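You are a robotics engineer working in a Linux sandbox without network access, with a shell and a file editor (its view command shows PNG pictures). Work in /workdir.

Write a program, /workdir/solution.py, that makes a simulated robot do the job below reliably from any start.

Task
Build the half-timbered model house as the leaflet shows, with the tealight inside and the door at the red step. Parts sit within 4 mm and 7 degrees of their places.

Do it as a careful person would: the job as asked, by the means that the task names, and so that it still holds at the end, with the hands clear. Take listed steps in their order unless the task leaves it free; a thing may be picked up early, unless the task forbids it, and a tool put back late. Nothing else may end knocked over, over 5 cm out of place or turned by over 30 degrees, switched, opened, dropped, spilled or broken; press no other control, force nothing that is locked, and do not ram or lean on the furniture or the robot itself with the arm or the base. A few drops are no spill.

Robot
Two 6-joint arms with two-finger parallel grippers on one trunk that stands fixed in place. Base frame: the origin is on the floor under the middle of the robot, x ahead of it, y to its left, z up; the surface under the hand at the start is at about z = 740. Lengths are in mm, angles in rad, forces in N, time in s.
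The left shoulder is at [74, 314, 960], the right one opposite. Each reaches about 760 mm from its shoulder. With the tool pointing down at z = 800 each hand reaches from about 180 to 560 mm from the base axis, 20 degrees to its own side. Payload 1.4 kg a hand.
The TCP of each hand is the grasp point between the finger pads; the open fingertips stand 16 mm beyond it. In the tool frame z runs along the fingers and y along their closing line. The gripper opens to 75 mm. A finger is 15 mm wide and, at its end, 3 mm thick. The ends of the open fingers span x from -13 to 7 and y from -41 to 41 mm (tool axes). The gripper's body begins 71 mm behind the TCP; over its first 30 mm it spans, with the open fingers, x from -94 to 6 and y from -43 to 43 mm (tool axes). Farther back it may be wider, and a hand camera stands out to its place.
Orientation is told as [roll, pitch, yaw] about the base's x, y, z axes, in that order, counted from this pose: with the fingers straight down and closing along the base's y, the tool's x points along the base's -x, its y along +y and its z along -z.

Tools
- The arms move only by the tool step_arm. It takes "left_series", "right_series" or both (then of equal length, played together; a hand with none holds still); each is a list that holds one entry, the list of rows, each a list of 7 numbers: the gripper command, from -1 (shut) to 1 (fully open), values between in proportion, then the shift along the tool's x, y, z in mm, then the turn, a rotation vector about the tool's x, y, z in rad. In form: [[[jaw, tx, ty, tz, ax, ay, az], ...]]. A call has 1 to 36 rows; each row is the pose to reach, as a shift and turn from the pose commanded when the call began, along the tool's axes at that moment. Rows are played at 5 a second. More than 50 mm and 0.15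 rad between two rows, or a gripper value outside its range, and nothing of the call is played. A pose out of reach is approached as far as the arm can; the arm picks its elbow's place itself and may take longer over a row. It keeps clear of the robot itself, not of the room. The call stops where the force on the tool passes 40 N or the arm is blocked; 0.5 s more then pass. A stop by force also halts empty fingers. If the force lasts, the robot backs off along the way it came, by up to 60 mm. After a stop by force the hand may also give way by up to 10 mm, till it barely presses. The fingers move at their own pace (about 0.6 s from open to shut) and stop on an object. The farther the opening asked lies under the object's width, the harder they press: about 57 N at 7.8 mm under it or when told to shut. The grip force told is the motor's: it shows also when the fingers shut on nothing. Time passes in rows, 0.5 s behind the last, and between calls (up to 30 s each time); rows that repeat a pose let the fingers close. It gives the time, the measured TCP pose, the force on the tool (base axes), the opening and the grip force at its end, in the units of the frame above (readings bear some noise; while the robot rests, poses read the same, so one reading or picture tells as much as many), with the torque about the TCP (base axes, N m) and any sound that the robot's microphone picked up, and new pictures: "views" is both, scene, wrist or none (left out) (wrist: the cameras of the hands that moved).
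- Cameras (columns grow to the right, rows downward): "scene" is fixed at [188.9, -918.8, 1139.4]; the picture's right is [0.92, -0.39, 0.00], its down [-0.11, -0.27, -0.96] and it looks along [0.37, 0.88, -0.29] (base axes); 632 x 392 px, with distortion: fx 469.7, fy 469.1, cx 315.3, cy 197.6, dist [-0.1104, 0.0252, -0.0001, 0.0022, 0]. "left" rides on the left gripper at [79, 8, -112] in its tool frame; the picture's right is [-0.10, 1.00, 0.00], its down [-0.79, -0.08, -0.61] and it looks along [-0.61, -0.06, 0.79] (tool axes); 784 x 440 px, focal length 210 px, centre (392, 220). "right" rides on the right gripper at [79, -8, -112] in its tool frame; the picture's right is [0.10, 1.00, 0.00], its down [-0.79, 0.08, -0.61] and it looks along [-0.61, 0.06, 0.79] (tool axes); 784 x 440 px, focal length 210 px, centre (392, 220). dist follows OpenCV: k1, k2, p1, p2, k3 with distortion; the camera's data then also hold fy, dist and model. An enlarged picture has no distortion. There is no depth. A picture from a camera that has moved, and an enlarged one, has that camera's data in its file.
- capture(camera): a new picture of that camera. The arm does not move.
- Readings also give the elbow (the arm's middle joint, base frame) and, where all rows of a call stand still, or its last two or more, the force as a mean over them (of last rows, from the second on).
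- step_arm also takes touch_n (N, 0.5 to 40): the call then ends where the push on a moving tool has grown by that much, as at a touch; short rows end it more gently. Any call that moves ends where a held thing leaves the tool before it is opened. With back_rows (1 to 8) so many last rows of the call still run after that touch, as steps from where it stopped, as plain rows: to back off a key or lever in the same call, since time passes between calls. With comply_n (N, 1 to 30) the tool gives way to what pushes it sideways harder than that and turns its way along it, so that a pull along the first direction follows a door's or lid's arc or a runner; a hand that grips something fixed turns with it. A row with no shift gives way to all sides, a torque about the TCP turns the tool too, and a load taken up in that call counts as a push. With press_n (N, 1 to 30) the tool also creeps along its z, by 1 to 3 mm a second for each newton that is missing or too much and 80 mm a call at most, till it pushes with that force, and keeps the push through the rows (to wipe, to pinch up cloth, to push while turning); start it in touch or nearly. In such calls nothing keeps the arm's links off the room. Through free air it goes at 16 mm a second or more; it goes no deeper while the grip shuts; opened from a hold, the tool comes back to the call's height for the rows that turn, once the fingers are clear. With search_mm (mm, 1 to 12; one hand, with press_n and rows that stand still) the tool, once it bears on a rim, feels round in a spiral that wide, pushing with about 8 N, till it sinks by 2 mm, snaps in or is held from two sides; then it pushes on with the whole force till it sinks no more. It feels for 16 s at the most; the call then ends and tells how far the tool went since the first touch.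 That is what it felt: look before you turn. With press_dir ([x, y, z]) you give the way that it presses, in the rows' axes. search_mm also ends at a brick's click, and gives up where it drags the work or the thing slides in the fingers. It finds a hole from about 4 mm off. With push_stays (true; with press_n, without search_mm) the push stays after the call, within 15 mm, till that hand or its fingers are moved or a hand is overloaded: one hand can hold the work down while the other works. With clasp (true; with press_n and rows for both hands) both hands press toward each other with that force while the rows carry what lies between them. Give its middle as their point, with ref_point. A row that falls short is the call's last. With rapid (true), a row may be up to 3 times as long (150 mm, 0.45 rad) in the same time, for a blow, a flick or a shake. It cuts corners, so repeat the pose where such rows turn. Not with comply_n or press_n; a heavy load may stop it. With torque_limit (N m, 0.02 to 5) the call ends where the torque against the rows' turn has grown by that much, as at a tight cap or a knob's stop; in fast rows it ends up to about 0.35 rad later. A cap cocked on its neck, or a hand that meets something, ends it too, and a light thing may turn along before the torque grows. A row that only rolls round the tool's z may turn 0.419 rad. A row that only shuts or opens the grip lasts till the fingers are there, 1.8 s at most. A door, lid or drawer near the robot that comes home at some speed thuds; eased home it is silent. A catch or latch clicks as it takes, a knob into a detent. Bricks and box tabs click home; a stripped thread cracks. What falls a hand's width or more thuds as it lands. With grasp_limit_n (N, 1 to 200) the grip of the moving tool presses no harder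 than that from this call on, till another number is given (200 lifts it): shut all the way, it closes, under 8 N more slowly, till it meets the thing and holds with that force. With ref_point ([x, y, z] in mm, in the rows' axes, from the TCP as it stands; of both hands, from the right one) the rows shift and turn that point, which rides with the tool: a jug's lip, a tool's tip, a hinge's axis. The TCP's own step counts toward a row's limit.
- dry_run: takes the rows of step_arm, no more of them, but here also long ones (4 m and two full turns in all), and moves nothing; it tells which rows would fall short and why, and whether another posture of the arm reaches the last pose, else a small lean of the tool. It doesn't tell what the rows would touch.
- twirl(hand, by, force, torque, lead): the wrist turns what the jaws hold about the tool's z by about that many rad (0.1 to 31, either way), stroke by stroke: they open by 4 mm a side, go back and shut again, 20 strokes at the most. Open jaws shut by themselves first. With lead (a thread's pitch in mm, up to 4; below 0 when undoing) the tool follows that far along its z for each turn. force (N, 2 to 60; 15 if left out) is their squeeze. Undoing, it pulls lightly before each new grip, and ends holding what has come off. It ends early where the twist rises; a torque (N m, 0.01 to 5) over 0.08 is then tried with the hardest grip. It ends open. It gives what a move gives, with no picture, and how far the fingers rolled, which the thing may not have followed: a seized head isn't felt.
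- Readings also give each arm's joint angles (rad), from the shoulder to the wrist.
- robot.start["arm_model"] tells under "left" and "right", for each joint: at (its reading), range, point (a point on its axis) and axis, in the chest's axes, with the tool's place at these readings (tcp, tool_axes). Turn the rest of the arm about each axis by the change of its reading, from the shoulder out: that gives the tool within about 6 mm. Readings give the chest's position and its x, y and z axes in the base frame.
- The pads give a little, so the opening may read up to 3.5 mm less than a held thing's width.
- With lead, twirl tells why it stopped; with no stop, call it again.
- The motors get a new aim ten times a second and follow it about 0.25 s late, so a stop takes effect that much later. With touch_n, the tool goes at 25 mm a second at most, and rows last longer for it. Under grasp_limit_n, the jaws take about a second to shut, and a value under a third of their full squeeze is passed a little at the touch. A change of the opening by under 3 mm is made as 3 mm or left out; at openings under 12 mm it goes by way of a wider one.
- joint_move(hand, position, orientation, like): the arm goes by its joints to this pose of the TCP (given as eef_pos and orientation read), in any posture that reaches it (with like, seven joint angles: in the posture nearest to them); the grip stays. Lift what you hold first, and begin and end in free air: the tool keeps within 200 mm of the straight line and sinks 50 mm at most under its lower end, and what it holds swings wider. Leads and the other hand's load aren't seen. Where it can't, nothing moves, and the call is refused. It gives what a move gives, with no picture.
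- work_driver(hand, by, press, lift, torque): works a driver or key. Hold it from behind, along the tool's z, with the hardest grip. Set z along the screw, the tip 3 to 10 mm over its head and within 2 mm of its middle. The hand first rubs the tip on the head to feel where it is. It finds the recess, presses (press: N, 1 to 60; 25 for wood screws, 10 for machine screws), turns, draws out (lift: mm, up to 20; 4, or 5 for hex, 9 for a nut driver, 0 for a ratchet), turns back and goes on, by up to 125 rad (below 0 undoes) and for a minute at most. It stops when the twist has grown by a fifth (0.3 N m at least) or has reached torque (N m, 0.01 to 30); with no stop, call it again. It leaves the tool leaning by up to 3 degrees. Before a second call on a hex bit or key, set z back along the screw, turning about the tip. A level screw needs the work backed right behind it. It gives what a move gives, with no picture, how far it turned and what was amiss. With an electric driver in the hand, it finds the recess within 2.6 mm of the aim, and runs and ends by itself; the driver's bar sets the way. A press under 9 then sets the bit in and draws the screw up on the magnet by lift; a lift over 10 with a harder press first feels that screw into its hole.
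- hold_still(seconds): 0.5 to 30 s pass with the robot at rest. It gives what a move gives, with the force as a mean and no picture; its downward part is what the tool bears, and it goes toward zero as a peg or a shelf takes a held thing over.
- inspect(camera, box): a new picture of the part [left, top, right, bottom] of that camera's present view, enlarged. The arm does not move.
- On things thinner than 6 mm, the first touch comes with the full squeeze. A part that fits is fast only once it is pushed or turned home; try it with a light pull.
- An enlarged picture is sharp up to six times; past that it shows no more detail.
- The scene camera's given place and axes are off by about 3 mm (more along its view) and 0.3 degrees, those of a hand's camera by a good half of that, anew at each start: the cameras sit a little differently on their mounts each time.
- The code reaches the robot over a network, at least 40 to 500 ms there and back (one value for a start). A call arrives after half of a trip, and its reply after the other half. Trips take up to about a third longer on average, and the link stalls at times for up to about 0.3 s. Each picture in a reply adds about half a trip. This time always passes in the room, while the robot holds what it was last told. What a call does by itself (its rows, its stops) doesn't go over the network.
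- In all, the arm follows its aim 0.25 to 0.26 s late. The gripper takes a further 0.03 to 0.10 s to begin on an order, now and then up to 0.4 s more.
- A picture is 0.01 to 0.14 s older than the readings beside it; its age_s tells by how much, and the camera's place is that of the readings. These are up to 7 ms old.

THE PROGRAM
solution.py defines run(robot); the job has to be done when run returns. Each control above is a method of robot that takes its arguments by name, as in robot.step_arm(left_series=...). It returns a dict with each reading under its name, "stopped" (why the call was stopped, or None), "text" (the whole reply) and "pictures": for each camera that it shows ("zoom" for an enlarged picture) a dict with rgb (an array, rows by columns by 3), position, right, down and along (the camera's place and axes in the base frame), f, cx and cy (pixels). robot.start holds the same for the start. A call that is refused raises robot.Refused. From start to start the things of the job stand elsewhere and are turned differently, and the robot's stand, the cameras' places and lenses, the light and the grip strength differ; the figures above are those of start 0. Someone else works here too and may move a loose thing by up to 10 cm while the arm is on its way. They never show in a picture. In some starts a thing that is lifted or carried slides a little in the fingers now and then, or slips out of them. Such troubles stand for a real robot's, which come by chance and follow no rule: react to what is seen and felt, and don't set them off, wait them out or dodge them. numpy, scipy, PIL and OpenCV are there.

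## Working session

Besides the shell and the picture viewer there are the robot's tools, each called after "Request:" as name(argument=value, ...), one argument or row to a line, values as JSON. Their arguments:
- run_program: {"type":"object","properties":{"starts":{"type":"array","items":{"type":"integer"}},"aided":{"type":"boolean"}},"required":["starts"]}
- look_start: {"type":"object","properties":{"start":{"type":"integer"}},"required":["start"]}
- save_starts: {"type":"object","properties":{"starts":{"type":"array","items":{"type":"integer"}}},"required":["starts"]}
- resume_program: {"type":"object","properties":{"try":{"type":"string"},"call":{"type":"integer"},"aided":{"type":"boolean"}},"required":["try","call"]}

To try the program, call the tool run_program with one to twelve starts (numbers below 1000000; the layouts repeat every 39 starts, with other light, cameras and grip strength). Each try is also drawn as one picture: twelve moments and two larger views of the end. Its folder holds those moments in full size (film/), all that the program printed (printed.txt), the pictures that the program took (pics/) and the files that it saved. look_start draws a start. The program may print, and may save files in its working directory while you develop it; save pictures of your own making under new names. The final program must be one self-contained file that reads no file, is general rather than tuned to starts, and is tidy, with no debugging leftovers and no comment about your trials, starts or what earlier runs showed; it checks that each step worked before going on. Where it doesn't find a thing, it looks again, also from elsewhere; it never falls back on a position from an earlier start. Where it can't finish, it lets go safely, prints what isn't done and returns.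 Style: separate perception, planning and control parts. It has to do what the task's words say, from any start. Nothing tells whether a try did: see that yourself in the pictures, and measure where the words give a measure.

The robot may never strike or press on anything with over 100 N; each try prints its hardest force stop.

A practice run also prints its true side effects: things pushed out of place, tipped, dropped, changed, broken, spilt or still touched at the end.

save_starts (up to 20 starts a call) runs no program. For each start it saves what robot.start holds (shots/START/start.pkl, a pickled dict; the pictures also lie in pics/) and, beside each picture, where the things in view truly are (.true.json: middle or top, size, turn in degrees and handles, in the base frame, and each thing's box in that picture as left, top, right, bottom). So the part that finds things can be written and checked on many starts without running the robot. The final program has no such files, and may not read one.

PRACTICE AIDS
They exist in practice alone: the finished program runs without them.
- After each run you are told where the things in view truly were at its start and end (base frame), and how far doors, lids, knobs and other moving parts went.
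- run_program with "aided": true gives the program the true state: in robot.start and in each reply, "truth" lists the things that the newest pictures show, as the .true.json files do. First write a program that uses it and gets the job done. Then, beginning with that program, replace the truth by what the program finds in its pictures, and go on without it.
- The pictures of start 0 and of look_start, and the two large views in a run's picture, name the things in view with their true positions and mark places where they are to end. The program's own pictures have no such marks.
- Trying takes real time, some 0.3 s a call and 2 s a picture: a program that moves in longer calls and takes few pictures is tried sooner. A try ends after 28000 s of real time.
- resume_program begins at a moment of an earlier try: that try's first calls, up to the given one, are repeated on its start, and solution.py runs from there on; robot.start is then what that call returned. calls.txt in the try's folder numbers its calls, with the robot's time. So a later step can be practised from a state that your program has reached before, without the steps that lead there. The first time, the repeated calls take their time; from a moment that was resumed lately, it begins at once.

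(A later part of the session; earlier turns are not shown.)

```bash
cd /workdir && cat src/35_search.py src/50_room.py
```

```text
# ======================================================================
# Perception: finding things on the table by their colours
# ======================================================================

# Redness, blueness and brightness (logarithms, against the table's), and how far each may stray.
TINTS = {
    TABLE: ((0.00, 0.00, -0.10), (0.06, 0.07, 0.80)),
    WOOD: ((0.37, -0.11, 0.24), (0.06, 0.06, 0.50)),
    STONE: ((0.20, 0.14, -0.11), (0.045, 0.05, 0.35)),
    RED: ((0.90, -0.01, -0.17), (0.11, 0.08, 0.40)),
    BRASS: ((0.42, -0.52, -0.10), (0.10, 0.25, 0.50)),
    DARK: ((0.35, -0.05, -1.00), (0.14, 0.16, 0.50)),
    TIMBER: ((0.37, 0.04, -0.53), (0.08, 0.07, 0.40)),
    PLASTER: ((0.19, 0.13, 0.55), (0.045, 0.06, 0.40)),
    BRICK: ((0.58, -0.04, -0.07), (0.11, 0.07, 0.45)),
    GREEN: ((-0.36, -0.10, -0.25), (0.12, 0.07, 0.45)),
    BLUE: ((-0.24, 0.70, 0.00), (0.14, 0.16, 0.45)),
    YELLOW: ((0.30, -0.28, 0.48), (0.07, 0.15, 0.45)),
    WAX: ((0.20, 0.07, 0.38), (0.045, 0.04, 0.50)),
}
HIDDEN_MATCH = np.uint8(80)  # what a point counts for where it can't be seen


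def tints_of(logs):
    return np.stack([logs[..., 0] - logs[..., 1], logs[..., 2] - logs[..., 1], (logs[..., 0] + logs[..., 1] + logs[..., 2]) / 3], -1)


def table_tint(picture):
    """The tint of the green table top, which takes out a camera's colour cast."""
    tints = tints_of(picture.logs[::4, ::4]).reshape(-1, 3)
    greenness = -tints[:, 0] - tints[:, 1]
    tint = np.median(tints[greenness >= np.percentile(greenness, 70)], 0)
    for _ in range(4):
        tint = np.median(tints[np.linalg.norm(tints[:, :2] - tint[:2], axis=1) < 0.12], 0)
    return tint


def silhouette(picture, bodies, grow=0):
    """The pixels that shapes cover, which are posed in the camera's frame."""
    mask = np.zeros(picture.size[::-1], np.uint8)
    for shape, place in bodies:
        for solid in shape.solids:
            corners = apply(place, solid.corners)
            if corners[:, 2].min() > 5:
                pixels = np.clip(picture.project(corners), -5000, 5000)
                cv2.fillConvexPoly(mask, cv2.convexHull(np.rint(pixels).astype(np.int32)), 1)
    return cv2.dilate(mask, np.ones((2 * grow + 1,) * 2, np.uint8)) > 0


class Template:
    """Coloured points on a group that rests on a floor, and bare floor around it."""

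    def __init__(self, group, rest, period, count=150):
        rng = np.random.default_rng(0)
        skin = group.skin
        points, normals = apply(rest, skin[:, :3]), skin[:, 3:6] @ rest[:3, :3].T
        odds = skin[:, 7] * (normals[:, 2] > -0.3) * np.where(normals[:, 2] > 0.5, 1.0, 0.6)
        for shape, place in group.posed(rest):
            odds *= shape.depths(apply(inverse(place), points + 0.3 * normals)).min(1) > 0
        colours = skin[:, 6].astype(int)
        odds /= np.sqrt(np.bincount(colours, odds)[colours] + 1e-9)
        chosen = np.searchsorted(np.cumsum(odds), (np.arange(count) + 0.5) / count * odds.sum())
        rim = cv2.convexHull(apply(rest, group.corners)[:, :2].astype(np.float32))[:, 0]
        sides = np.roll(rim, -1, 0) - rim
        lengths = np.linalg.norm(sides, axis=1)
        side = np.searchsorted(np.cumsum(lengths), (np.arange(count // 4) + 0.5) / (count // 4) * lengths.sum())
        outward = unit(np.c_[sides[side, 1], -sides[side, 0]])
        around = rim[side] + rng.random((len(side), 1)) * sides[side] + 7 * outward
        self.rest, self.period, self.count, self.floor = rest, period, count, apply(rest, group.corners)[:, 2].min()
        points = np.vstack([points[chosen], np.c_[around, np.full(len(side), self.floor)]])
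        self.points = np.float32(np.c_[points, np.ones(len(points))])
        self.normals = np.float32(np.vstack([normals[chosen], np.c_[outward, np.full(len(side), 0.3)]]))
        self.colours = np.int32(np.r_[colours[chosen], np.full(len(side), TABLE)])


class ColourView:
    """How well each pixel of a picture matches each colour of the kit, in 255ths."""

    def __init__(self, picture, tint):
        self.picture, self.camera, self.covered, self.clear, self.marks = picture, None, None, None, None
        tints = cv2.split(tints_of(picture.logs) - tint.astype(np.float32))
        self.match = np.zeros((len(COLOURS),) + tints[0].shape, np.uint8)
        for colour, (means, strays) in TINTS.items():
            miss = sum(np.square((tint - mean) / stray) for tint, mean, stray in zip(tints, means, strays))
            self.match[colour] = 255 * np.exp(-0.25 * miss)
        self.bare = cv2.morphologyEx(self.match[TABLE], cv2.MORPH_CLOSE, np.ones((3, 3), np.uint8)) > 60

    def beyond_table(self, boards):
        """The pixels outside the outline of the bare table and the boards on it."""
        seen = cv2.morphologyEx(np.uint8(self.bare), cv2.MORPH_OPEN, np.ones((13, 13), np.uint8)) | boards
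        return cv2.fillConvexPoly(seen, cv2.convexHull(cv2.findNonZero(seen)), 1) == 0 if seen.any() else seen == 0

    def aim(self, camera, covered, boards):
        """Takes the camera's pose, the pixels that are explained already, and those of boards that a part may lie on."""
        self.camera, self.covered = camera, covered | self.beyond_table(boards)
        self.clear = self.bare | boards & (np.maximum(self.match[WOOD], self.match[STONE]) > 90)
        self.match[TABLE] = 255 * self.clear
        marks = np.where(self.covered, HIDDEN_MATCH, self.match)
        marks[WOOD, boards] = HIDDEN_MATCH  # wood before wood tells nothing
        self.marks = np.pad(marks, ((0, 0), (1, 1), (1, 1)), constant_values=HIDDEN_MATCH)

    def scores(self, template, tries):
        """How well the template matches at each x, y and yaw."""
        cos, sin = np.cos(tries[:, 2]), np.sin(tries[:, 2])
        places = np.zeros((len(tries), 3, 4))
        places[:, 0, 0], places[:, 0, 1], places[:, 1, 0], places[:, 1, 1], places[:, 2, 2] = cos, -sin, sin, cos, 1
        places[:, :, 3] = np.c_[tries[:, :2], np.zeros(len(tries))] - self.camera[:3, 3]
        sight = np.einsum("nij,ni->nj", places[:, :, :3], unit(places[:, :, 3] + (0, 0, TABLE_Z)))
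        weights = np.sqrt(np.maximum(np.float32(-sight) @ template.normals.T, 0))
        (cx, cy), f = self.picture.centre + 1.5, self.picture.f
        lens = np.float32(np.array([[f, 0, cx], [0, f, cy], [0, 0, 1]]) @ self.camera[:3, :3].T @ places)
        u, v, depth = (lens[:, k] @ template.points.T for k in range(3))
        depth = np.maximum(depth, 1)
        _, height, width = self.marks.shape
        spots = np.clip(v / depth, 0, height - 1).astype(np.int32) * width + np.clip(u / depth, 0, width - 1).astype(np.int32)
        match = self.marks.ravel()[spots + template.colours * (height * width)] * weights
        on, around = (match[:, part].sum(1) / (255 * weights[:, part].sum(1) + 1e-6)
                      for part in (slice(template.count), slice(template.count, None)))
        return on * (0.3 + 0.7 * around)

    def seeds(self, template, rng):
        """Random poses that each lay one point of the template on a pixel of its colour."""
        bare = np.float32(self.clear[::2, ::2])
        amid_table = np.minimum(2 * cv2.blur(bare, (31, 31)), 1) ** 2 * (1 - bare)
        tries = []
        for colour in np.unique(template.colours[:template.count]):
            odds = np.cumsum(np.float32(self.match[colour, ::2, ::2]) ** 2 * amid_table * ~self.covered[::2, ::2], dtype=float)
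            points = np.repeat(template.points[template.colours == colour], 40, 0)
            spots = np.minimum(np.searchsorted(odds, rng.random(len(points)) * odds[-1]), len(odds) - 1)
            rays = self.picture.rays(2.0 * np.c_[spots % bare.shape[1], spots // bare.shape[1]]) @ self.camera[:3, :3].T
            reach = (points[:, 2] - self.camera[2, 3]) / np.minimum(rays[:, 2], -0.05)
            hits = self.camera[:2, 3] + rays[:, :2] * reach[:, None]
            yaws = rng.random(len(points)) * 2 * np.pi
            arms = (points[:, 0] + 1j * points[:, 1]) * np.exp(1j * yaws)
            tries.append(np.c_[hits[:, 0] - arms.real, hits[:, 1] - arms.imag, yaws])
        return np.vstack(tries)

    def search(self, template, allowed):
        """The best matching poses, among the positions that the function allows."""
        rng = np.random.default_rng(0)
        tries = self.seeds(template, rng)
        size = np.linalg.norm(template.points[:, :2], axis=1).max()
        for keep, step in ((24, 0.14), (14, 0.08), (10, 0.05), (8, 0.025), (6, 0.0)):
            tries = tries[allowed(np.c_[tries[:, :2], np.full(len(tries), template.floor)])]
            if not len(tries):
                return []
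            scores, best = self.scores(template, tries), []
            while len(best) < keep and scores.max() > 0:
                top = scores.argmax()
                best.append(np.r_[tries[top], scores[top]])
                turned = np.abs(wrap(tries[:, 2] - tries[top, 2], template.period))
                scores[np.hypot(*(tries[:, :2] - tries[top, :2]).T) + size * turned < 0.5 * size] = 0
            best = np.array(best).reshape(-1, 4)
            jitter = rng.normal(size=(50 * len(best), 3)) * step * np.array([size, size, 1.5])
            tries = np.vstack([best[:, :3], np.repeat(best[:, :3], 50, 0) + jitter])
        return [(score, flat_pose(x, y, 0, yaw) @ template.rest) for x, y, yaw, score in best]
# ======================================================================
# Planning: keeping clear of things
# ======================================================================

TRAVEL_GAP = 15.0
SPARE_GAP = 22.0  # on top of that, where it costs no long detour
LINK_GAP = 55.0
NEAR = 10.0  # clearances beyond this are all as good
PILLAR = Shape([prism(circle(65, sides=8), -110, 130, HAND)])
STAND_BERTH = Shape([block(*np.c_[STAND.low - 18, STAND.high + 18].ravel(), HAND)])
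HAND_BERTH = Shape([block(-135, 140, -85, 85, -180, 55, HAND)])  # what each arm leaves to the other
FINGER_BERTHS = {sign: finger_shape(sign, 20.0) for sign in (-1, 1)}
LINK_BERTH = Shape([prism(circle(88, sides=8), -88, 88, HAND)])
JOINT_WEIGHTS = np.array([450.0, 450.0, 350.0, 250.0, 200.0, 150.0])  # mm of travel for one rad


def raise_to_top(heights, shape, place):
    """Raises a height map to the top of a shape."""
    for solid in shape.solids:
        corners = apply(place, solid.corners)
        (i0, j0), (i1, j1) = cells_of(corners.min(0) - CELL), cells_of(corners.max(0) + CELL) + 1
        normals = solid.planes[:, :3] @ place[:3, :3].T
        offsets = solid.planes[:, 3] + normals @ place[:3, 3] + 0.55 * CELL * np.hypot(*normals[:, :2].T)
        rise = np.where(np.abs(normals[:, 2]) < 1e-6, 1e-6, normals[:, 2])
        levels = (offsets - MAP_POINTS[i0:i1, j0:j1] @ normals[:, :2].T) / rise
        top = levels[..., rise > 0].min(-1, initial=corners[:, 2].max())
        bottom = levels[..., rise < 0].max(-1, initial=corners[:, 2].min())
        heights[i0:i1, j0:j1] = np.maximum(heights[i0:i1, j0:j1], np.where(top >= bottom, top, 0))


def probe_depth(probing, probed, places):
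    """How near the edges of one shape, at these poses in another's frame, come to that other."""
    points = apply(places, probing.probes).reshape(-1, 3)
    points = points[((points > probed.low - NEAR) & (points < probed.high + NEAR)).all(1)]
    return probed.depths(points).min() if len(points) else NEAR


def clearance(movers, tools, bodies, enough=0.0):
    """How near shapes that ride on the tool come to the bodies, over these poses of the tool; exact down to enough."""
    least = NEAR
    for shape, inner in movers:
        places = tools @ inner
        corners = apply(places, shape.corners)
        low, high = corners.min((0, 1)) - NEAR, corners.max((0, 1)) + NEAR
        for body in bodies:
            if (body.low < high).all() and (body.high > low).all():
                within = body.back @ places
                least = min(least, probe_depth(shape, body.shape, within), probe_depth(body.shape, shape, inverse(within)))
                if least < enough:
                    return least
    return least


def cover_of(movers):
    return np.vstack([apply(inner, shape.cover) for shape, inner in movers])


class Body:
    """A shape that stands still."""

    def __init__(self, shape, place):
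        self.shape, self.place, self.back = shape, place, inverse(place)
        corners = apply(place, shape.corners)
        self.low, self.high = corners.min(0), corners.max(0)


class Room:
    """What one arm has to keep clear of: exactly near things, and by height maps on the way.

    In a tight spot, the usual clearances near things are cut by an allowance.
    """

    def __init__(self, hand, floor, bodies, heights=None, allowance=0.0):
        self.hand, self.floor, self.bodies, self.allowance = hand, floor, bodies, allowance
        self.heights = floor.copy() if heights is None else heights
        for body in bodies if heights is None else ():
            raise_to_top(self.heights, body.shape, body.place)

    def including(self, body):
        heights = self.heights.copy()
        raise_to_top(heights, body.shape, body.place)
        return Room(self.hand, self.floor, self.bodies + [body], heights, self.allowance)

    def tightness(self, distance, least):
        return np.inf if distance < least - self.allowance else 1.5 * max(0.0, 1 - distance / NEAR) ** 2

    def hand_ceiling(self):
        heights = self.heights.copy()
        raise_to_top(heights, PILLAR, pose(arm_base(self.hand.side)))
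        return cv2.dilate(heights, disc(TRAVEL_GAP)) + TRAVEL_GAP

    def link_ceiling(self):
        return cv2.dilate(self.heights, disc(LINK_GAP)) + LINK_GAP

    def link_headroom(self, points):
        balls = link_balls(points)
        return (balls[..., 2] - look_up(self.link_ceiling, balls)).min(-1)

    def headroom(self, q, cover):
        """How far the arm, and these points on its tool, stay above what travel has to clear."""
        points, _, tools = chain(q, self.hand.side)
        moved = apply(tools, cover)
        return np.minimum((moved[..., 2] - look_up(self.hand_ceiling, moved)).min(-1), self.link_headroom(points))

    def floor_clearance(self, movers, tools):
        moved = apply(tools, cover_of(movers))
        corners = apply(tools, np.vstack([apply(inner, shape.corners) for shape, inner in movers]))
        return min((moved[..., 2] - look_up(self.floor, moved)).min(), corners[..., 2].min() - TABLE_Z)

    def way_to_free_air(self, tool, guided, direction, cover, least):
        """Offsets that lead the tool by a guided shift, and then along a direction, into free air."""
        first = np.linspace(0, 1, 2 + int(np.linalg.norm(guided) / 15))[:, None] * guided
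        offsets = np.vstack([first, guided + np.arange(6, 220, 6)[:, None] * direction])
        q = joints_for(shifted(tool, offsets), self.hand.side)
        within = np.cumprod(joint_room(self.hand.reading_for(q)) > 0).sum()
        earliest = len(first) - 1 + int(np.ceil(least / 6))
        if within <= earliest:
            return None
        free = np.flatnonzero(self.headroom(q[earliest:within], cover) >= 0)
        if not len(free) or self.link_headroom(chain(q[0], self.hand.side)[0]) < -8:
            return None
        return offsets[:earliest + free[0] + 1], len(first) - 1

    def stopovers(self, start, goal, rng):
        """Postures through which a route may lead: some over each of its ends, and some at random."""
        side, nodes = self.hand.side, []
        for end in (start, goal):
            tool = forward(end, side)
            outward = unit((tool[:3, 3] - arm_base(side)) * (1, 1, 0))
            offsets = [UP * rise + outward * reach for rise in (40, 90, 150, 220) for reach in (0, -0.7 * rise, 0.5 * rise)]
            nodes += list(joints_for(shifted(tool, offsets), side)) + list(end - np.outer((0.12, 0.3, 0.5), np.eye(6)[1]))
        shares = np.clip(rng.uniform(-0.4, 1.4, (120, 1)), 0, 1)
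        jitter = rng.normal(size=(120, 6)) * [0.15, 0.2, 0.3, 0.3, 0.15, 0.2] + [0, -0.45, 0.1, 0.05, 0, 0]
        nodes = np.vstack([nodes, start + shares * (goal - start) + jitter * rng.uniform(0.4, 1.5, (120, 1))])
        return np.clip(nodes, JOINT_LOW + 0.1, JOINT_HIGH - 0.1)

    def route(self, start, goal, cover, rng):
        """Corners of a path in joint angles, and how deep it dips below the travel clearance."""
        ends = np.array([start, goal])
        allowance = np.minimum(self.headroom(ends, cover), 0)

        def dips(a, b):
            """How far a straight piece lies under the clearance that it needs, and under the one it should have."""
            for spacing in (45, 12):
                q = np.linspace(a, b, int(np.linalg.norm((b - a) * JOINT_WEIGHTS) / spacing) + 3)
                from_ends = np.linalg.norm((q[:, None] - ends) * JOINT_WEIGHTS, axis=2)
                wanted = [np.where(from_ends < 50, allowance, 0).min(1) - 1, np.minimum(0.2 * from_ends.min(1) - 6, SPARE_GAP)]
                lack = np.maximum(wanted - self.headroom(q, cover), 0).max(1)
                if lack[0] > 0:
                    break
            return lack

        if dips(start, goal).max() < 3:
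            return [start, goal], 0.0
        nodes = self.stopovers(start, goal, rng)
        nodes = np.vstack([ends, nodes[self.headroom(nodes, cover) > 8][:60]])
        lengths = np.linalg.norm((nodes[:, None] - nodes) * JOINT_WEIGHTS, axis=2) + 30
        known = {}
        while True:
            previous = dijkstra(lengths, indices=1, return_predecessors=True)[1]
            path = [0]
            while path[-1] != 1:
                path.append(previous[path[-1]])
            edges = [tuple(sorted(edge)) for edge in zip(path, path[1:])]
            fresh = [edge for edge in edges if edge not in known]
            if not fresh:
                return list(nodes[path]), max(known[edge][0] for edge in edges)
            for i, j in fresh:
                known[i, j] = dips(nodes[i], nodes[j])
                lengths[i, j] = lengths[j, i] = lengths[i, j] + known[i, j] @ (400, 8)
```

```bash
cd /workdir && cat src/20_parts.py src/80_job.py
```

```text
# ======================================================================
# The kit: what each part looks like, where it can be held, where it goes
# ======================================================================

COLOURS = {
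    "unknown": (0, 0, 0), "hand": (30, 30, 30), "table": (70, 86, 64), "wood": (150, 115, 76),
    "stone": (82, 77, 71), "red": (108, 40, 31), "brass": (110, 78, 20), "dark": (14, 11, 9),
    "timber": (52, 37, 29), "plaster": (135, 130, 118), "brick": (104, 62, 45),
    "green": (40, 80, 55), "blue": (38, 67, 117), "yellow": (157, 137, 71), "wax": (135, 129, 111),
}
(UNKNOWN, HAND, TABLE, WOOD, STONE, RED, BRASS, DARK, TIMBER, PLASTER, BRICK, GREEN, BLUE,
 YELLOW, WAX) = range(len(COLOURS))

TABLE_Z = 740.0
BOARD_Z = 24.0
FRAME_Z = BOARD_Z + 78.0
GABLE_Z = FRAME_Z + 15.0
RIDGE_Z = GABLE_Z + 66.0
CHIMNEY_Z = RIDGE_Z + 22.0
SOCKETS = [(x, y) for x in (-75, 0, 75) for y in (-45, 45)]
ROOT_HALF = np.sqrt(0.5)
MAKESHIFT = 3.1


class Kind:
    """A kind of thing.

    A hold is a pad point, the closing direction, the width and a cost; from MAKESHIFT on, it only does
    for moving the thing about the table. A shove is the point where a fingertip goes, the way that it
    pushes, the height of the wall that it meets, and how high up that wall it may touch; with no wall,
    it presses on the top and drags. The falls are the turns by which the thing can come to lie on a
    side; fallen holds are told for the thing as it lies after the first of them. The slack is how far
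    the closing fingers can turn it on the table.
    """

    def __init__(self, name, solids, hull=None, turns=1, holds=(), depth=0.0, stand=0.0, weight=0.2, shoves=(), falls=(),
                 fallen_holds=(), slack=30 * DEG):
        self.name, self.weight, self.shoves, self.falls, self.slack = name, weight, shoves, falls, slack
        self.shape = Shape(solids, round_about_z=turns > 4)
        self.hull = self.shape if hull is None else Shape(hull)
        self.turns = [flat_pose(0, 0, 0, 2 * np.pi * k / turns) for k in range(turns)]
        self.holds, self.fallen_holds = holds, fallen_holds
        self.depth = depth  # how far it is guided, along its own z, on the way into its place
        self.stand = stand  # height of its origin over the table when it stands upright
        self.slender = bool(falls) and self.hull.high[2] > 60
        self.leanings = [rot_exp(rot_log(falls[0]) * share) for share in (0.28, 0.5, 0.84) if self.slender]

    def lying(self, turn, floor):
        """Its pose when it lies turned like this on a floor, with its middle over the origin."""
        return pose(np.r_[-(turn @ self.shape.middle)[:2], floor - (self.hull.corners @ turn[2]).min()], turn)


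def bar(a, b, width):
    """The outline of a strip between two points."""
    a, b = np.array(a, float), np.array(b, float)
    side = unit(np.array([a[1] - b[1], b[0] - a[0]])) * width / 2
    return [a - side, b - side, b + side, a + side]


def shoves_around(half_x, half_y, along_x, along_y, floor, wall, highest=np.inf, askew=(0.0,)):
    """Shoves against the four walls of a rectangle."""
    return [(point, heading + turn, wall, highest) for turn in askew for s in (-1, 1) for point, heading in
            [((x, s * half_y, floor), -s * np.pi / 2) for x in along_x]
            + [((s * half_x, y, floor), (s + 1) * np.pi / 2) for y in along_y]]


def drags_from(points, turns=(-90, -60, -30, 0, 30, 60, 90)):
    """Drags from points on a top, and from those opposite, away from the middle."""
    return [((s * x, s * y, z), np.arctan2(s * y, s * x) + turn * DEG, 0, np.inf) for x, y, z in points for s in (-1, 1) for turn in turns]


def side_falls(count):
    return [rot_y(np.pi / 2) @ rot_z(k * np.pi / 2) for k in range(count)]


def shallow_holds(z, aside, width, cost):
    """Holds near each face of a square upright, for the fingertips alone."""
    return [((-s * aside * np.sin(angle), s * aside * np.cos(angle), z), angle, width, cost)
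            for angle in (0, np.pi / 2) for s in (-1, 1)]


def plinth_kind():
    hull = [block(-104.5, 104.5, -74.6, 74.6, 0, 12, STONE), block(-88, 88, -58, 58, 12, BOARD_Z, WOOD),
            block(-59.8, -15.2, -72.8, -58, 12, 20.5, RED)]
    outer, inner = circle(22.8, sides=14), circle(20, sides=14)
    ring = [prism([outer[k - 1], outer[k], inner[k], inner[k - 1]], BOARD_Z, 27.3, BRASS) for k in range(14)]
    holes = [block(x - 6.45, x + 6.45, y - 6.45, y + 6.45, BOARD_Z - 0.3, BOARD_Z + 0.02, DARK)
             for x, y in SOCKETS]
    shoves = [(point, *rest) for point, *rest in shoves_around(88, 58, (-73, -40, 0, 40, 73), (-43, 0, 43), 12, 12, askew=(-0.2, 0.2))
              if not (point[1] == -58 and -70 < point[0] < -5)]
    return Kind("plinth", hull + ring + holes, hull + [prism(circle(23.1, sides=8), BOARD_Z, 28, BRASS)],
                weight=12.0, shoves=shoves)


def tealight_kind():
    body = prism(circle(19, sides=32), 0, 18.2, WAX)
    flame = [taper(circle(2.9, sides=10), circle(3.9, sides=10), 18.2, 22.5, BRASS),
             taper(circle(3.9, sides=10), circle(1.1, sides=10), 22.5, 32.5, BRASS)]
    hull = [prism(circle(18.8, sides=12), 0, 18.2, WAX), block(-3.5, 3.5, -3.5, 3.5, 18.2, 33, BRASS)]
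    holds = [((0, 0, z), angle, 38, cost) for angle in np.arange(12) * np.pi / 12
             for z, cost in ((16.0, 0.0), (19.0, 0.6))]
    shoves = [((-19 * np.cos(angle), -19 * np.sin(angle), 9), angle, 9, 9) for angle in np.arange(24) * np.pi / 12]
    return Kind("tealight", [body] + flame, hull, 12, holds, 3.0, shoves=shoves, falls=side_falls(1), slack=0.0)


def post_kind(name, peg, corner):
    if corner:
        body = [(-10, 6, -10, 6), (6, 10, -10, -3.6), (-10, -3.6, 6, 10), (3.6, 10, 3.6, 10)]
    else:
        body = [(-6, 6, -3.6, 3.6), (-10, 10, 3.6, 10), (-10, 10, -10, -3.6)]
    tenon = block(-5.8, 5.8, -5.8, 5.8, -11, 0, TIMBER)
    top = 78 + peg
    solids = [block(*sides, 0, 78, TIMBER) for sides in body] + [
        tenon, prism(circle(3.9, sides=12), 78, top - 2, WOOD),
        taper(circle(3.9, sides=12), circle(2.7, sides=12), top - 2, top, WOOD)]
    hull = [block(-10, 10, -10, 10, 0, 78, TIMBER), tenon, prism(circle(4, sides=6), 78, top, WOOD)]
    holds = [((0, 0, z), angle, 20, cost) for angle in (0, np.pi / 2) for z, cost in ((60, 0.0), (68, 0.2))]
    holds += shallow_holds(60, 5, 20, 1.5) + [((0, 0, z), angle, 20, MAKESHIFT) for angle in (0, np.pi / 2) for z in (14, 36)]
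    return Kind(name, solids, hull, 1 if corner else 2, holds, 11.0, 11.0, falls=side_falls(4 if corner else 2))


def panel_kind(name, half, ground, prints):
    solids = [block(-half, half, -2.98, 2.98, 0, 77, WOOD), block(0.02 - half, half - 0.02, -3, 3, 0.02, 76.98, ground)]
    solids += [prism(outline, -3.01 - 0.01 * k, 3.01 + 0.01 * k, colour, 1)
               for k, (outline, colour) in enumerate(prints)]
    holds = [((x, 0, z), np.pi / 2, 6, abs(x) / 40 + cost) for x in (0, -8, 8, -15, 15)
             for z, cost in ((62, 0.0), (69, 0.4))]
    holds += [((0, y, z), 0, 2 * half, MAKESHIFT) for y in (-8.5, 8.5) for z in (44, 64) if 2 * half < 65]
    return Kind(name, solids, [block(-half, half, -3, 3, 0, 77, ground)], 2, holds, 78.0, falls=[rot_x(np.pi / 2)])


def braces(half):
    return [(bar((-half * side, 2.5), (half * side, 74.5), 6.8), TIMBER) for side in (-1, 1)]


def frame_kind():
    beams = [block(-85, 85, 35, 55, 0, 14.8, TIMBER), block(-85, 85, -55, -35, 0, 14.8, TIMBER)]
    beams += [block(x - 10, x + 10, -35, 35, 0, 14.8, TIMBER) for x in (-75, 0, 75)]
    holes = [prism(circle(4.75, x, y, 12), 14.5, 14.82, DARK) for x, y in SOCKETS]
    holds = [((0, y, z), 0, 20, abs(y) / 20 + cost) for y in (0, -12, 12) for z, cost in ((11.5, 0.0), (14.5, 0.6))]
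    shoves = shoves_around(85, 55, (-65, 0, 65), (-35, 35), 2, 13) + shoves_around(-65, -35, (-37, 37), (0,), 2, 13)
    return Kind("timber frame", beams + holes, beams, 2, holds, 25.0, weight=1.1, shoves=shoves)


def gable_kind():
    beam = block(-10, 10, -80, 80, 0, 12, TIMBER)
    wall = prism([(-70, 12), (70, 12), (16, 66), (-16, 66)], -4, 4, PLASTER, 0)
    extras, prints = [], [rectangle(-3.6, 3.6, 12, 65.98), rectangle(-40, 40, 34, 39.8)]
    for s in (-1, 1):
        extras.append(prism([(7.7 * s, 66), (16 * s, 66), (7.7 * s, 74.1)], -4, 4, TIMBER, 0))
        extras.append(prism([(70.7 * s, 12), (80 * s, 12), (76.3 * s, 17.6)], -6, 6, TIMBER, 0))
        prints.append([(60.3 * s, 12), (69.9 * s, 12), (15.9 * s, 65.98), (6.3 * s, 65.98)])
    prints = [prism(outline, -4.02, 4.02, TIMBER, 0) for outline in prints]
    holds = [((0, y, z), 0, 8, cost) for y, z, cost in ((0, 50, 0.0), (0, 58, 0.3), (-20, 48, 0.9), (20, 48, 0.9))]
    shoves = shoves_around(10, 80, (0,), (-74, 74), 2, 16, 9)
    ledges = [((6, y, z), 0, 12, MAKESHIFT + cost) for y in (-45, 45) for z, cost in ((12.7, 0.0), (15.3, 0.8))]
    return Kind("gable", [beam, wall] + extras + prints, [beam, wall] + extras, 2, holds, 10.0, weight=0.7, shoves=shoves,
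                falls=[rot_y(95.5 * DEG)], fallen_holds=ledges, slack=45 * DEG)


def ridge_kind():
    hull = [block(-100, 100, -6.9, 6.9, 0, 22, TIMBER),
            taper(rectangle(-69, 69, -6.8, 6.8), rectangle(-70.4, 70.4, -6.8, 6.8), -6, 0, TIMBER),
            block(-3.8, 3.8, -3.8, 3.8, 22, 31.7, WOOD)]
    holds = [((0, 0, z), np.pi / 2, 13.8, cost) for z, cost in ((12, 0.0), (17, 0.3))]
    holds += [((x, 0, 15), np.pi / 2, 13.8, 1.6) for x in (-30, 30)]
    holds += [((x, 0, 17), np.pi / 2, 13.8, 2.6) for x in (-50, 50)]
    holds += [((0, 0, z), 0, 7.6, MAKESHIFT) for z in (32, 34.5)]
    shoves = shoves_around(0, 6.9, (-60, -30, 30, 60), (), -4, 26, 6) + shoves_around(100, 6.9, (-88, 88), (0,), 2, 20, 12)
    across = [((x, -8, z), np.pi / 2, 28, MAKESHIFT + cost) for x in (-55, 55) for z, cost in ((3.0, 0.0), (5.7, 0.3))]
    return Kind("ridge beam", hull, hull, 2, holds, 8.1, 6.0, 0.5, shoves, [rot_x(np.pi / 2)], across, 45 * DEG)


def roof_kind():
    def at(x, up, back=0.0):
        """A point of the dormer, up its front and back from it."""
        return x, -25.6 + ROOT_HALF * (up + back), 6 + ROOT_HALF * (up - back)

    def pane(half, low, high, proud, colour):
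        outline = rectangle(-half, half, low, high)
        return Solid([at(*p, -proud) for p in outline], [at(*p, 0.2) for p in outline], colour)

    front = [(-13.1, 29.5), (13.1, 29.5), (0, 41.6)]
    hull = [block(-100, 100, -42.95, 42.95, 0, 6, RED),
            prism([at(0, 0)[1:], at(0, 29.5)[1:], at(0, 29.5, 29.5)[1:]], -13.1, 13.1, PLASTER, 0),
            Solid([at(*p, 0.05) for p in front], [at(*p, p[1]) for p in front], RED)]
    hull += [block(x - 4, x + 4, -26, 26, -5, 0, WOOD) for x in (-65.5, 65.5)]
    prints = [Solid([at(*p) for p in front], [at(*p, 0.05) for p in front], PLASTER),
              pane(7.8, 7.7, 27.4, 0.02, TIMBER), pane(6.0, 9.5, 25.6, 0.04, YELLOW)]
    holds = [((0, -4.7, z), 0, 26.2, cost) for z, cost in ((16.5, 0.0), (19, 0.4), (21, 1.0))]
    shoves = shoves_around(100, 43, (-85, -45, 0, 45, 85), (-28, 0, 28), -2, 8) + drags_from([(58, 0, 6)])
    return Kind("roof half", hull + prints, hull, 1, holds, 7.5, 5.0, 0.9, shoves)


def chimney_kind():
    solids = [block(-11.8, 11.8, -11.8, 11.8, 0, 34.5, BRICK), block(-13.7, 13.7, -13.7, 13.7, 34.5, 37.5, STONE)]
    holds = [((0, 0, z), angle, 27.4, cost) for angle in (0, np.pi / 2) for z, cost in ((31, 0.0), (36, 0.3))]
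    return Kind("chimney", solids, solids, 4, holds + shallow_holds(37, 9, 27.4, 1.0), 9.7, weight=0.1,
                shoves=shoves_around(12, 12, (-4, 4), (-4, 4), 6, 31, 6), falls=side_falls(1))


PLINTH, TEALIGHT, FRAME = plinth_kind(), tealight_kind(), frame_kind()
GABLE, RIDGE, ROOF, CHIMNEY = gable_kind(), ridge_kind(), roof_kind(), chimney_kind()
CORNER_POST, WALL_POST = post_kind("corner post", 25, True), post_kind("wall post", 13, False)
PLASTER_PANEL = panel_kind("plaster panel", 30.9, PLASTER,
                           braces(28.5) + [(rectangle(-30.85, 30.85, 35.4, 41.6), TIMBER)])
BRICK_PANEL = panel_kind("brick panel", 38.45, BRICK, braces(36))
DOOR_PANEL = panel_kind("door panel", 30.9, PLASTER,
                        [(rectangle(-21, 21, 0.1, 66.7), TIMBER), (rectangle(-18, 18, 0.1, 63.4), GREEN)])
WINDOW_PANEL = panel_kind("window panel", 30.9, PLASTER,
                          [(rectangle(-24.7, 24.7, 25.5, 64), BLUE), (rectangle(-12.5, 12.5, 28.5, 61.5), YELLOW),
                           (rectangle(-30.85, 30.85, 20.5, 25.5), TIMBER)])
POST_RACK = Kind("post rack", [block(-75, 75, -48, 48, 0, 16.7, WOOD)])
PANEL_RACK = Kind("panel rack", [block(-100, 100, -61, 61, 0, 16.7, WOOD)])
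RACK_DEPTH = 13.0
BOARD_TOPS = {POST_RACK: 16.7, PANEL_RACK: 16.7, PLINTH: BOARD_Z}
LOPSIDED = (PLINTH, ROOF, POST_RACK)  # these look nearly the same when turned half round
TABLE_TOP = Shape([block(-3000, 3000, -3000, 3000, TABLE_Z - 30, TABLE_Z, TABLE)])

RACKED = {
    POST_RACK: [(kind, flat_pose(x, y, 17, yaw * DEG)) for kind, x, y, yaw in (
        (CORNER_POST, -52, 26, 0), (CORNER_POST, 0, 26, -90), (CORNER_POST, 52, 26, 0),
        (CORNER_POST, -52, -26, -90), (WALL_POST, 0, -26, 0), (WALL_POST, 52, -26, -90))],
    PANEL_RACK: [(kind, pose((x, y, 4))) for kind, x, y in (
        (DOOR_PANEL, -54, -46), (WINDOW_PANEL, 54, -46), (PLASTER_PANEL, -54, 0),
        (PLASTER_PANEL, 54, 0), (BRICK_PANEL, -54, 46), (BRICK_PANEL, 54, 46))],
}


def roof_seat(yaw):
    """A roof half lies on the gables' slopes with its eave against their stops."""
    eave = pose((0, -70.3, GABLE_Z + 11.7), rot_x(45 * DEG))
    return flat_pose(0, 0, 0, yaw) @ eave @ pose((0, 42.95, 0))


# The parts that a part rests on, and the points on them that decide where it goes.
CARRIERS = {
    GABLE: (FRAME, [(x, y, 15) for x, y in SOCKETS]),
    RIDGE: (GABLE, [(0, 0, 66)]),
    ROOF: (GABLE, [(0, 0, 45)]),
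    CHIMNEY: (RIDGE, [(-4, 0, 28), (4, 0, 28)]),
}
PEG_TOPS = (103.0, 91.0)  # a panel passes these on its way down to the grooves
ENTRY_SHIFTS = {ROOF: (0.0, 2.2)}  # where the way in lies beside the place itself
# Farther aside than this, a roof's runner rides on a gable, and a panel wedges the posts apart.
SIDE_PLAY = {ROOF: 2.7} | {kind: 3.4 for kind, _ in RACKED[PANEL_RACK]}

# The leaflet's steps: the parts of each, with their places on the plinth.
LEAFLET = [
    [(TEALIGHT, pose((0, 0, BOARD_Z)))],
    [(CORNER_POST, flat_pose(x, y, BOARD_Z, yaw * DEG))
     for x, y, yaw in ((-75, -45, 0), (75, -45, 90), (75, 45, 180), (-75, 45, -90))],
    [(WALL_POST, pose((0, y, BOARD_Z))) for y in (-45, 45)],
    [(PLASTER_PANEL, pose((x, 45, BOARD_Z))) for x in (-37.5, 37.5)],
    [(BRICK_PANEL, flat_pose(x, 0, BOARD_Z, 90 * DEG)) for x in (-75, 75)],
    [(WINDOW_PANEL, pose((37.5, -45, BOARD_Z))), (DOOR_PANEL, pose((-37.5, -45, BOARD_Z)))],
    [(FRAME, pose((0, 0, FRAME_Z)))],
    [(GABLE, pose((x, 0, GABLE_Z))) for x in (-75, 75)],
    [(RIDGE, pose((0, 0, RIDGE_Z)))],
    [(ROOF, roof_seat(yaw)) for yaw in (0, np.pi)],
    [(CHIMNEY, pose((0, 0, CHIMNEY_Z)))],
]
# ======================================================================
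# The job: the leaflet's steps in their order, and what to do when one goes wrong
# ======================================================================

MOST_SITE_STEPS, MOST_STROKES = 16, 8
MOST_STEPS, MOST_SETBACKS = 30, 10  # for one part


class Job:
    def __init__(self, robot):
        self.crew = Crew(robot)
        self.world, self.planner = self.crew.world, self.crew.planner
        self.lookout = Lookout(self.crew)
        self.builder = Builder(self.crew, self.lookout)
        self.plinth, self.setbacks = self.world.things[0], 0
        self.goals = [(kind, Goal(self.plinth, place, kind.depth, True)) for step in LEAFLET for kind, place in step]

    def open_goals(self):
        filled = [(thing.kind, thing.seat.place) for thing in self.world.things if thing.built]
        return [(kind, goal) for kind, goal in self.goals
                if not any(other is kind and gap(place, goal.place)[0] < 1 for other, place in filled)]

    def attempt(self, step, *arguments):
        """Does a step; after trouble, finds out where things are."""
        lost = None
        try:
            return step(*arguments)
        except Trouble as trouble:
            print(f"Setback: {trouble}.")
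            self.setbacks += 1
            if isinstance(trouble, Missing):
                lost = trouble.thing
        for hand in self.world.hands:
            if (held := self.crew.held(hand)) and not self.builder.has_grip(hand):
                lost = held
            elif held is lost:
                lost = None
        return lost and self.attempt(self.lookout.search, lost)

    def take(self, thing, taking):
        with self.crew.noting_snags(taking.hand, thing.pose @ taking.station):
            self.builder.take(thing, taking)

    def set_down(self, thing, setting):
        with self.crew.noting_snags(setting.hand, setting.goal.pose @ setting.grip):
            self.builder.set_down(thing, setting)

    def carry_out(self, move):
        if isinstance(move, Shove):
            self.builder.shove(move)
        elif isinstance(move, Raking):
            self.take(move.post, move.taking)
            for _ in range(MOST_STROKES):
                if not (shove := plan_fetch(self.planner, move.thing, Pusher(move.taking.hand, move.post.kind, move.post.place))):
                    break
                self.builder.shove(shove)
                self.builder.check_grip(move.taking.hand)
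        elif isinstance(move, Handing):
            self.take(move.thing, move.picking)
            with self.crew.noting_snags(move.hand, move.held_out @ inverse(move.picking.grip) @ move.grip):
                self.builder.pass_on(move.thing, move)
        else:
            self.take(move.thing, move.taking)
            self.set_down(move.thing, move.setting)

    def put_away(self, goals=()):
        """Sets down a part that is still in a hand: at one of the goals, or else on a rest. Tells whether there was one."""
        for hand in self.world.hands:
            if thing := self.crew.held(hand):
                standing = self.planner.standing()
                choices = [[each for kind, goal in goals if kind is thing.kind for each in goal.variants(kind)],
                           self.planner.rests_for(thing, standing),
                           *(self.planner.table_rests(thing.kind, standing, turn) for turn in (*thing.kind.falls, np.eye(3), thing.pose[:3, :3]))]
                settings = (self.planner.setting_for(hand, thing, each) for each in choices[np.clip(thing.fumbles - 2, 0, 2):])
                if not (setting := next(filter(None, settings), None)):
                    raise Trouble(f"there is no way to set the {thing.kind.name} down")
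                self.set_down(thing, setting)
                return True
        return False

    def bring_plinth_nearer(self):
        """Does the next move toward a site where the arms reach the whole house; tells whether it is there."""
        if not self.plinth.known:
            raise Missing(self.plinth)
        if self.put_away():
            return False
        move, site = plan_site(self.planner, self.plinth)
        self.crew.choose_waiting(site)
        if move:
            self.carry_out(move)
        return move is None

    def advance(self, kind, goals):
        """Does the next move toward having a part of this kind built in."""
        if self.put_away([(kind, goal) for goal in goals]):
            return
        things = [thing for thing in self.world.things if thing.kind is kind and not thing.built]
        for thing in [self.plinth] + things:
            if not thing.known:
                raise Missing(base_of(thing))
        if not (move := plan_move(self.planner, things, goals)):
            raise Trouble(f"there is no way to build the {kind.name} in")
        self.carry_out(move)

    def build(self):
        for _ in range(MOST_SITE_STEPS):
            if self.attempt(self.bring_plinth_nearer):
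                break
        steps, least = 0, np.inf
        while left := self.open_goals():
            if len(left) < least:
                steps, self.setbacks, least = 0, 0, len(left)
            if steps >= MOST_STEPS or self.setbacks >= MOST_SETBACKS:
                break
            kind, steps = left[0][0], steps + 1
            self.attempt(self.advance, kind, [goal for each, goal in left if each is kind])

    def finish(self):
        for _ in range(4):
            self.attempt(self.put_away)
        for hand in self.world.hands * 2:
            self.attempt(self.crew.step_aside, hand)
        left = self.open_goals()
        print("Not built in: " + ", ".join(kind.name for kind, _ in left) + "." if left else "The house is built.")


def run(robot):
    cv2.setNumThreads(1)
    job = Job(robot)
    job.lookout.survey()
    job.build()
    job.finish()
```

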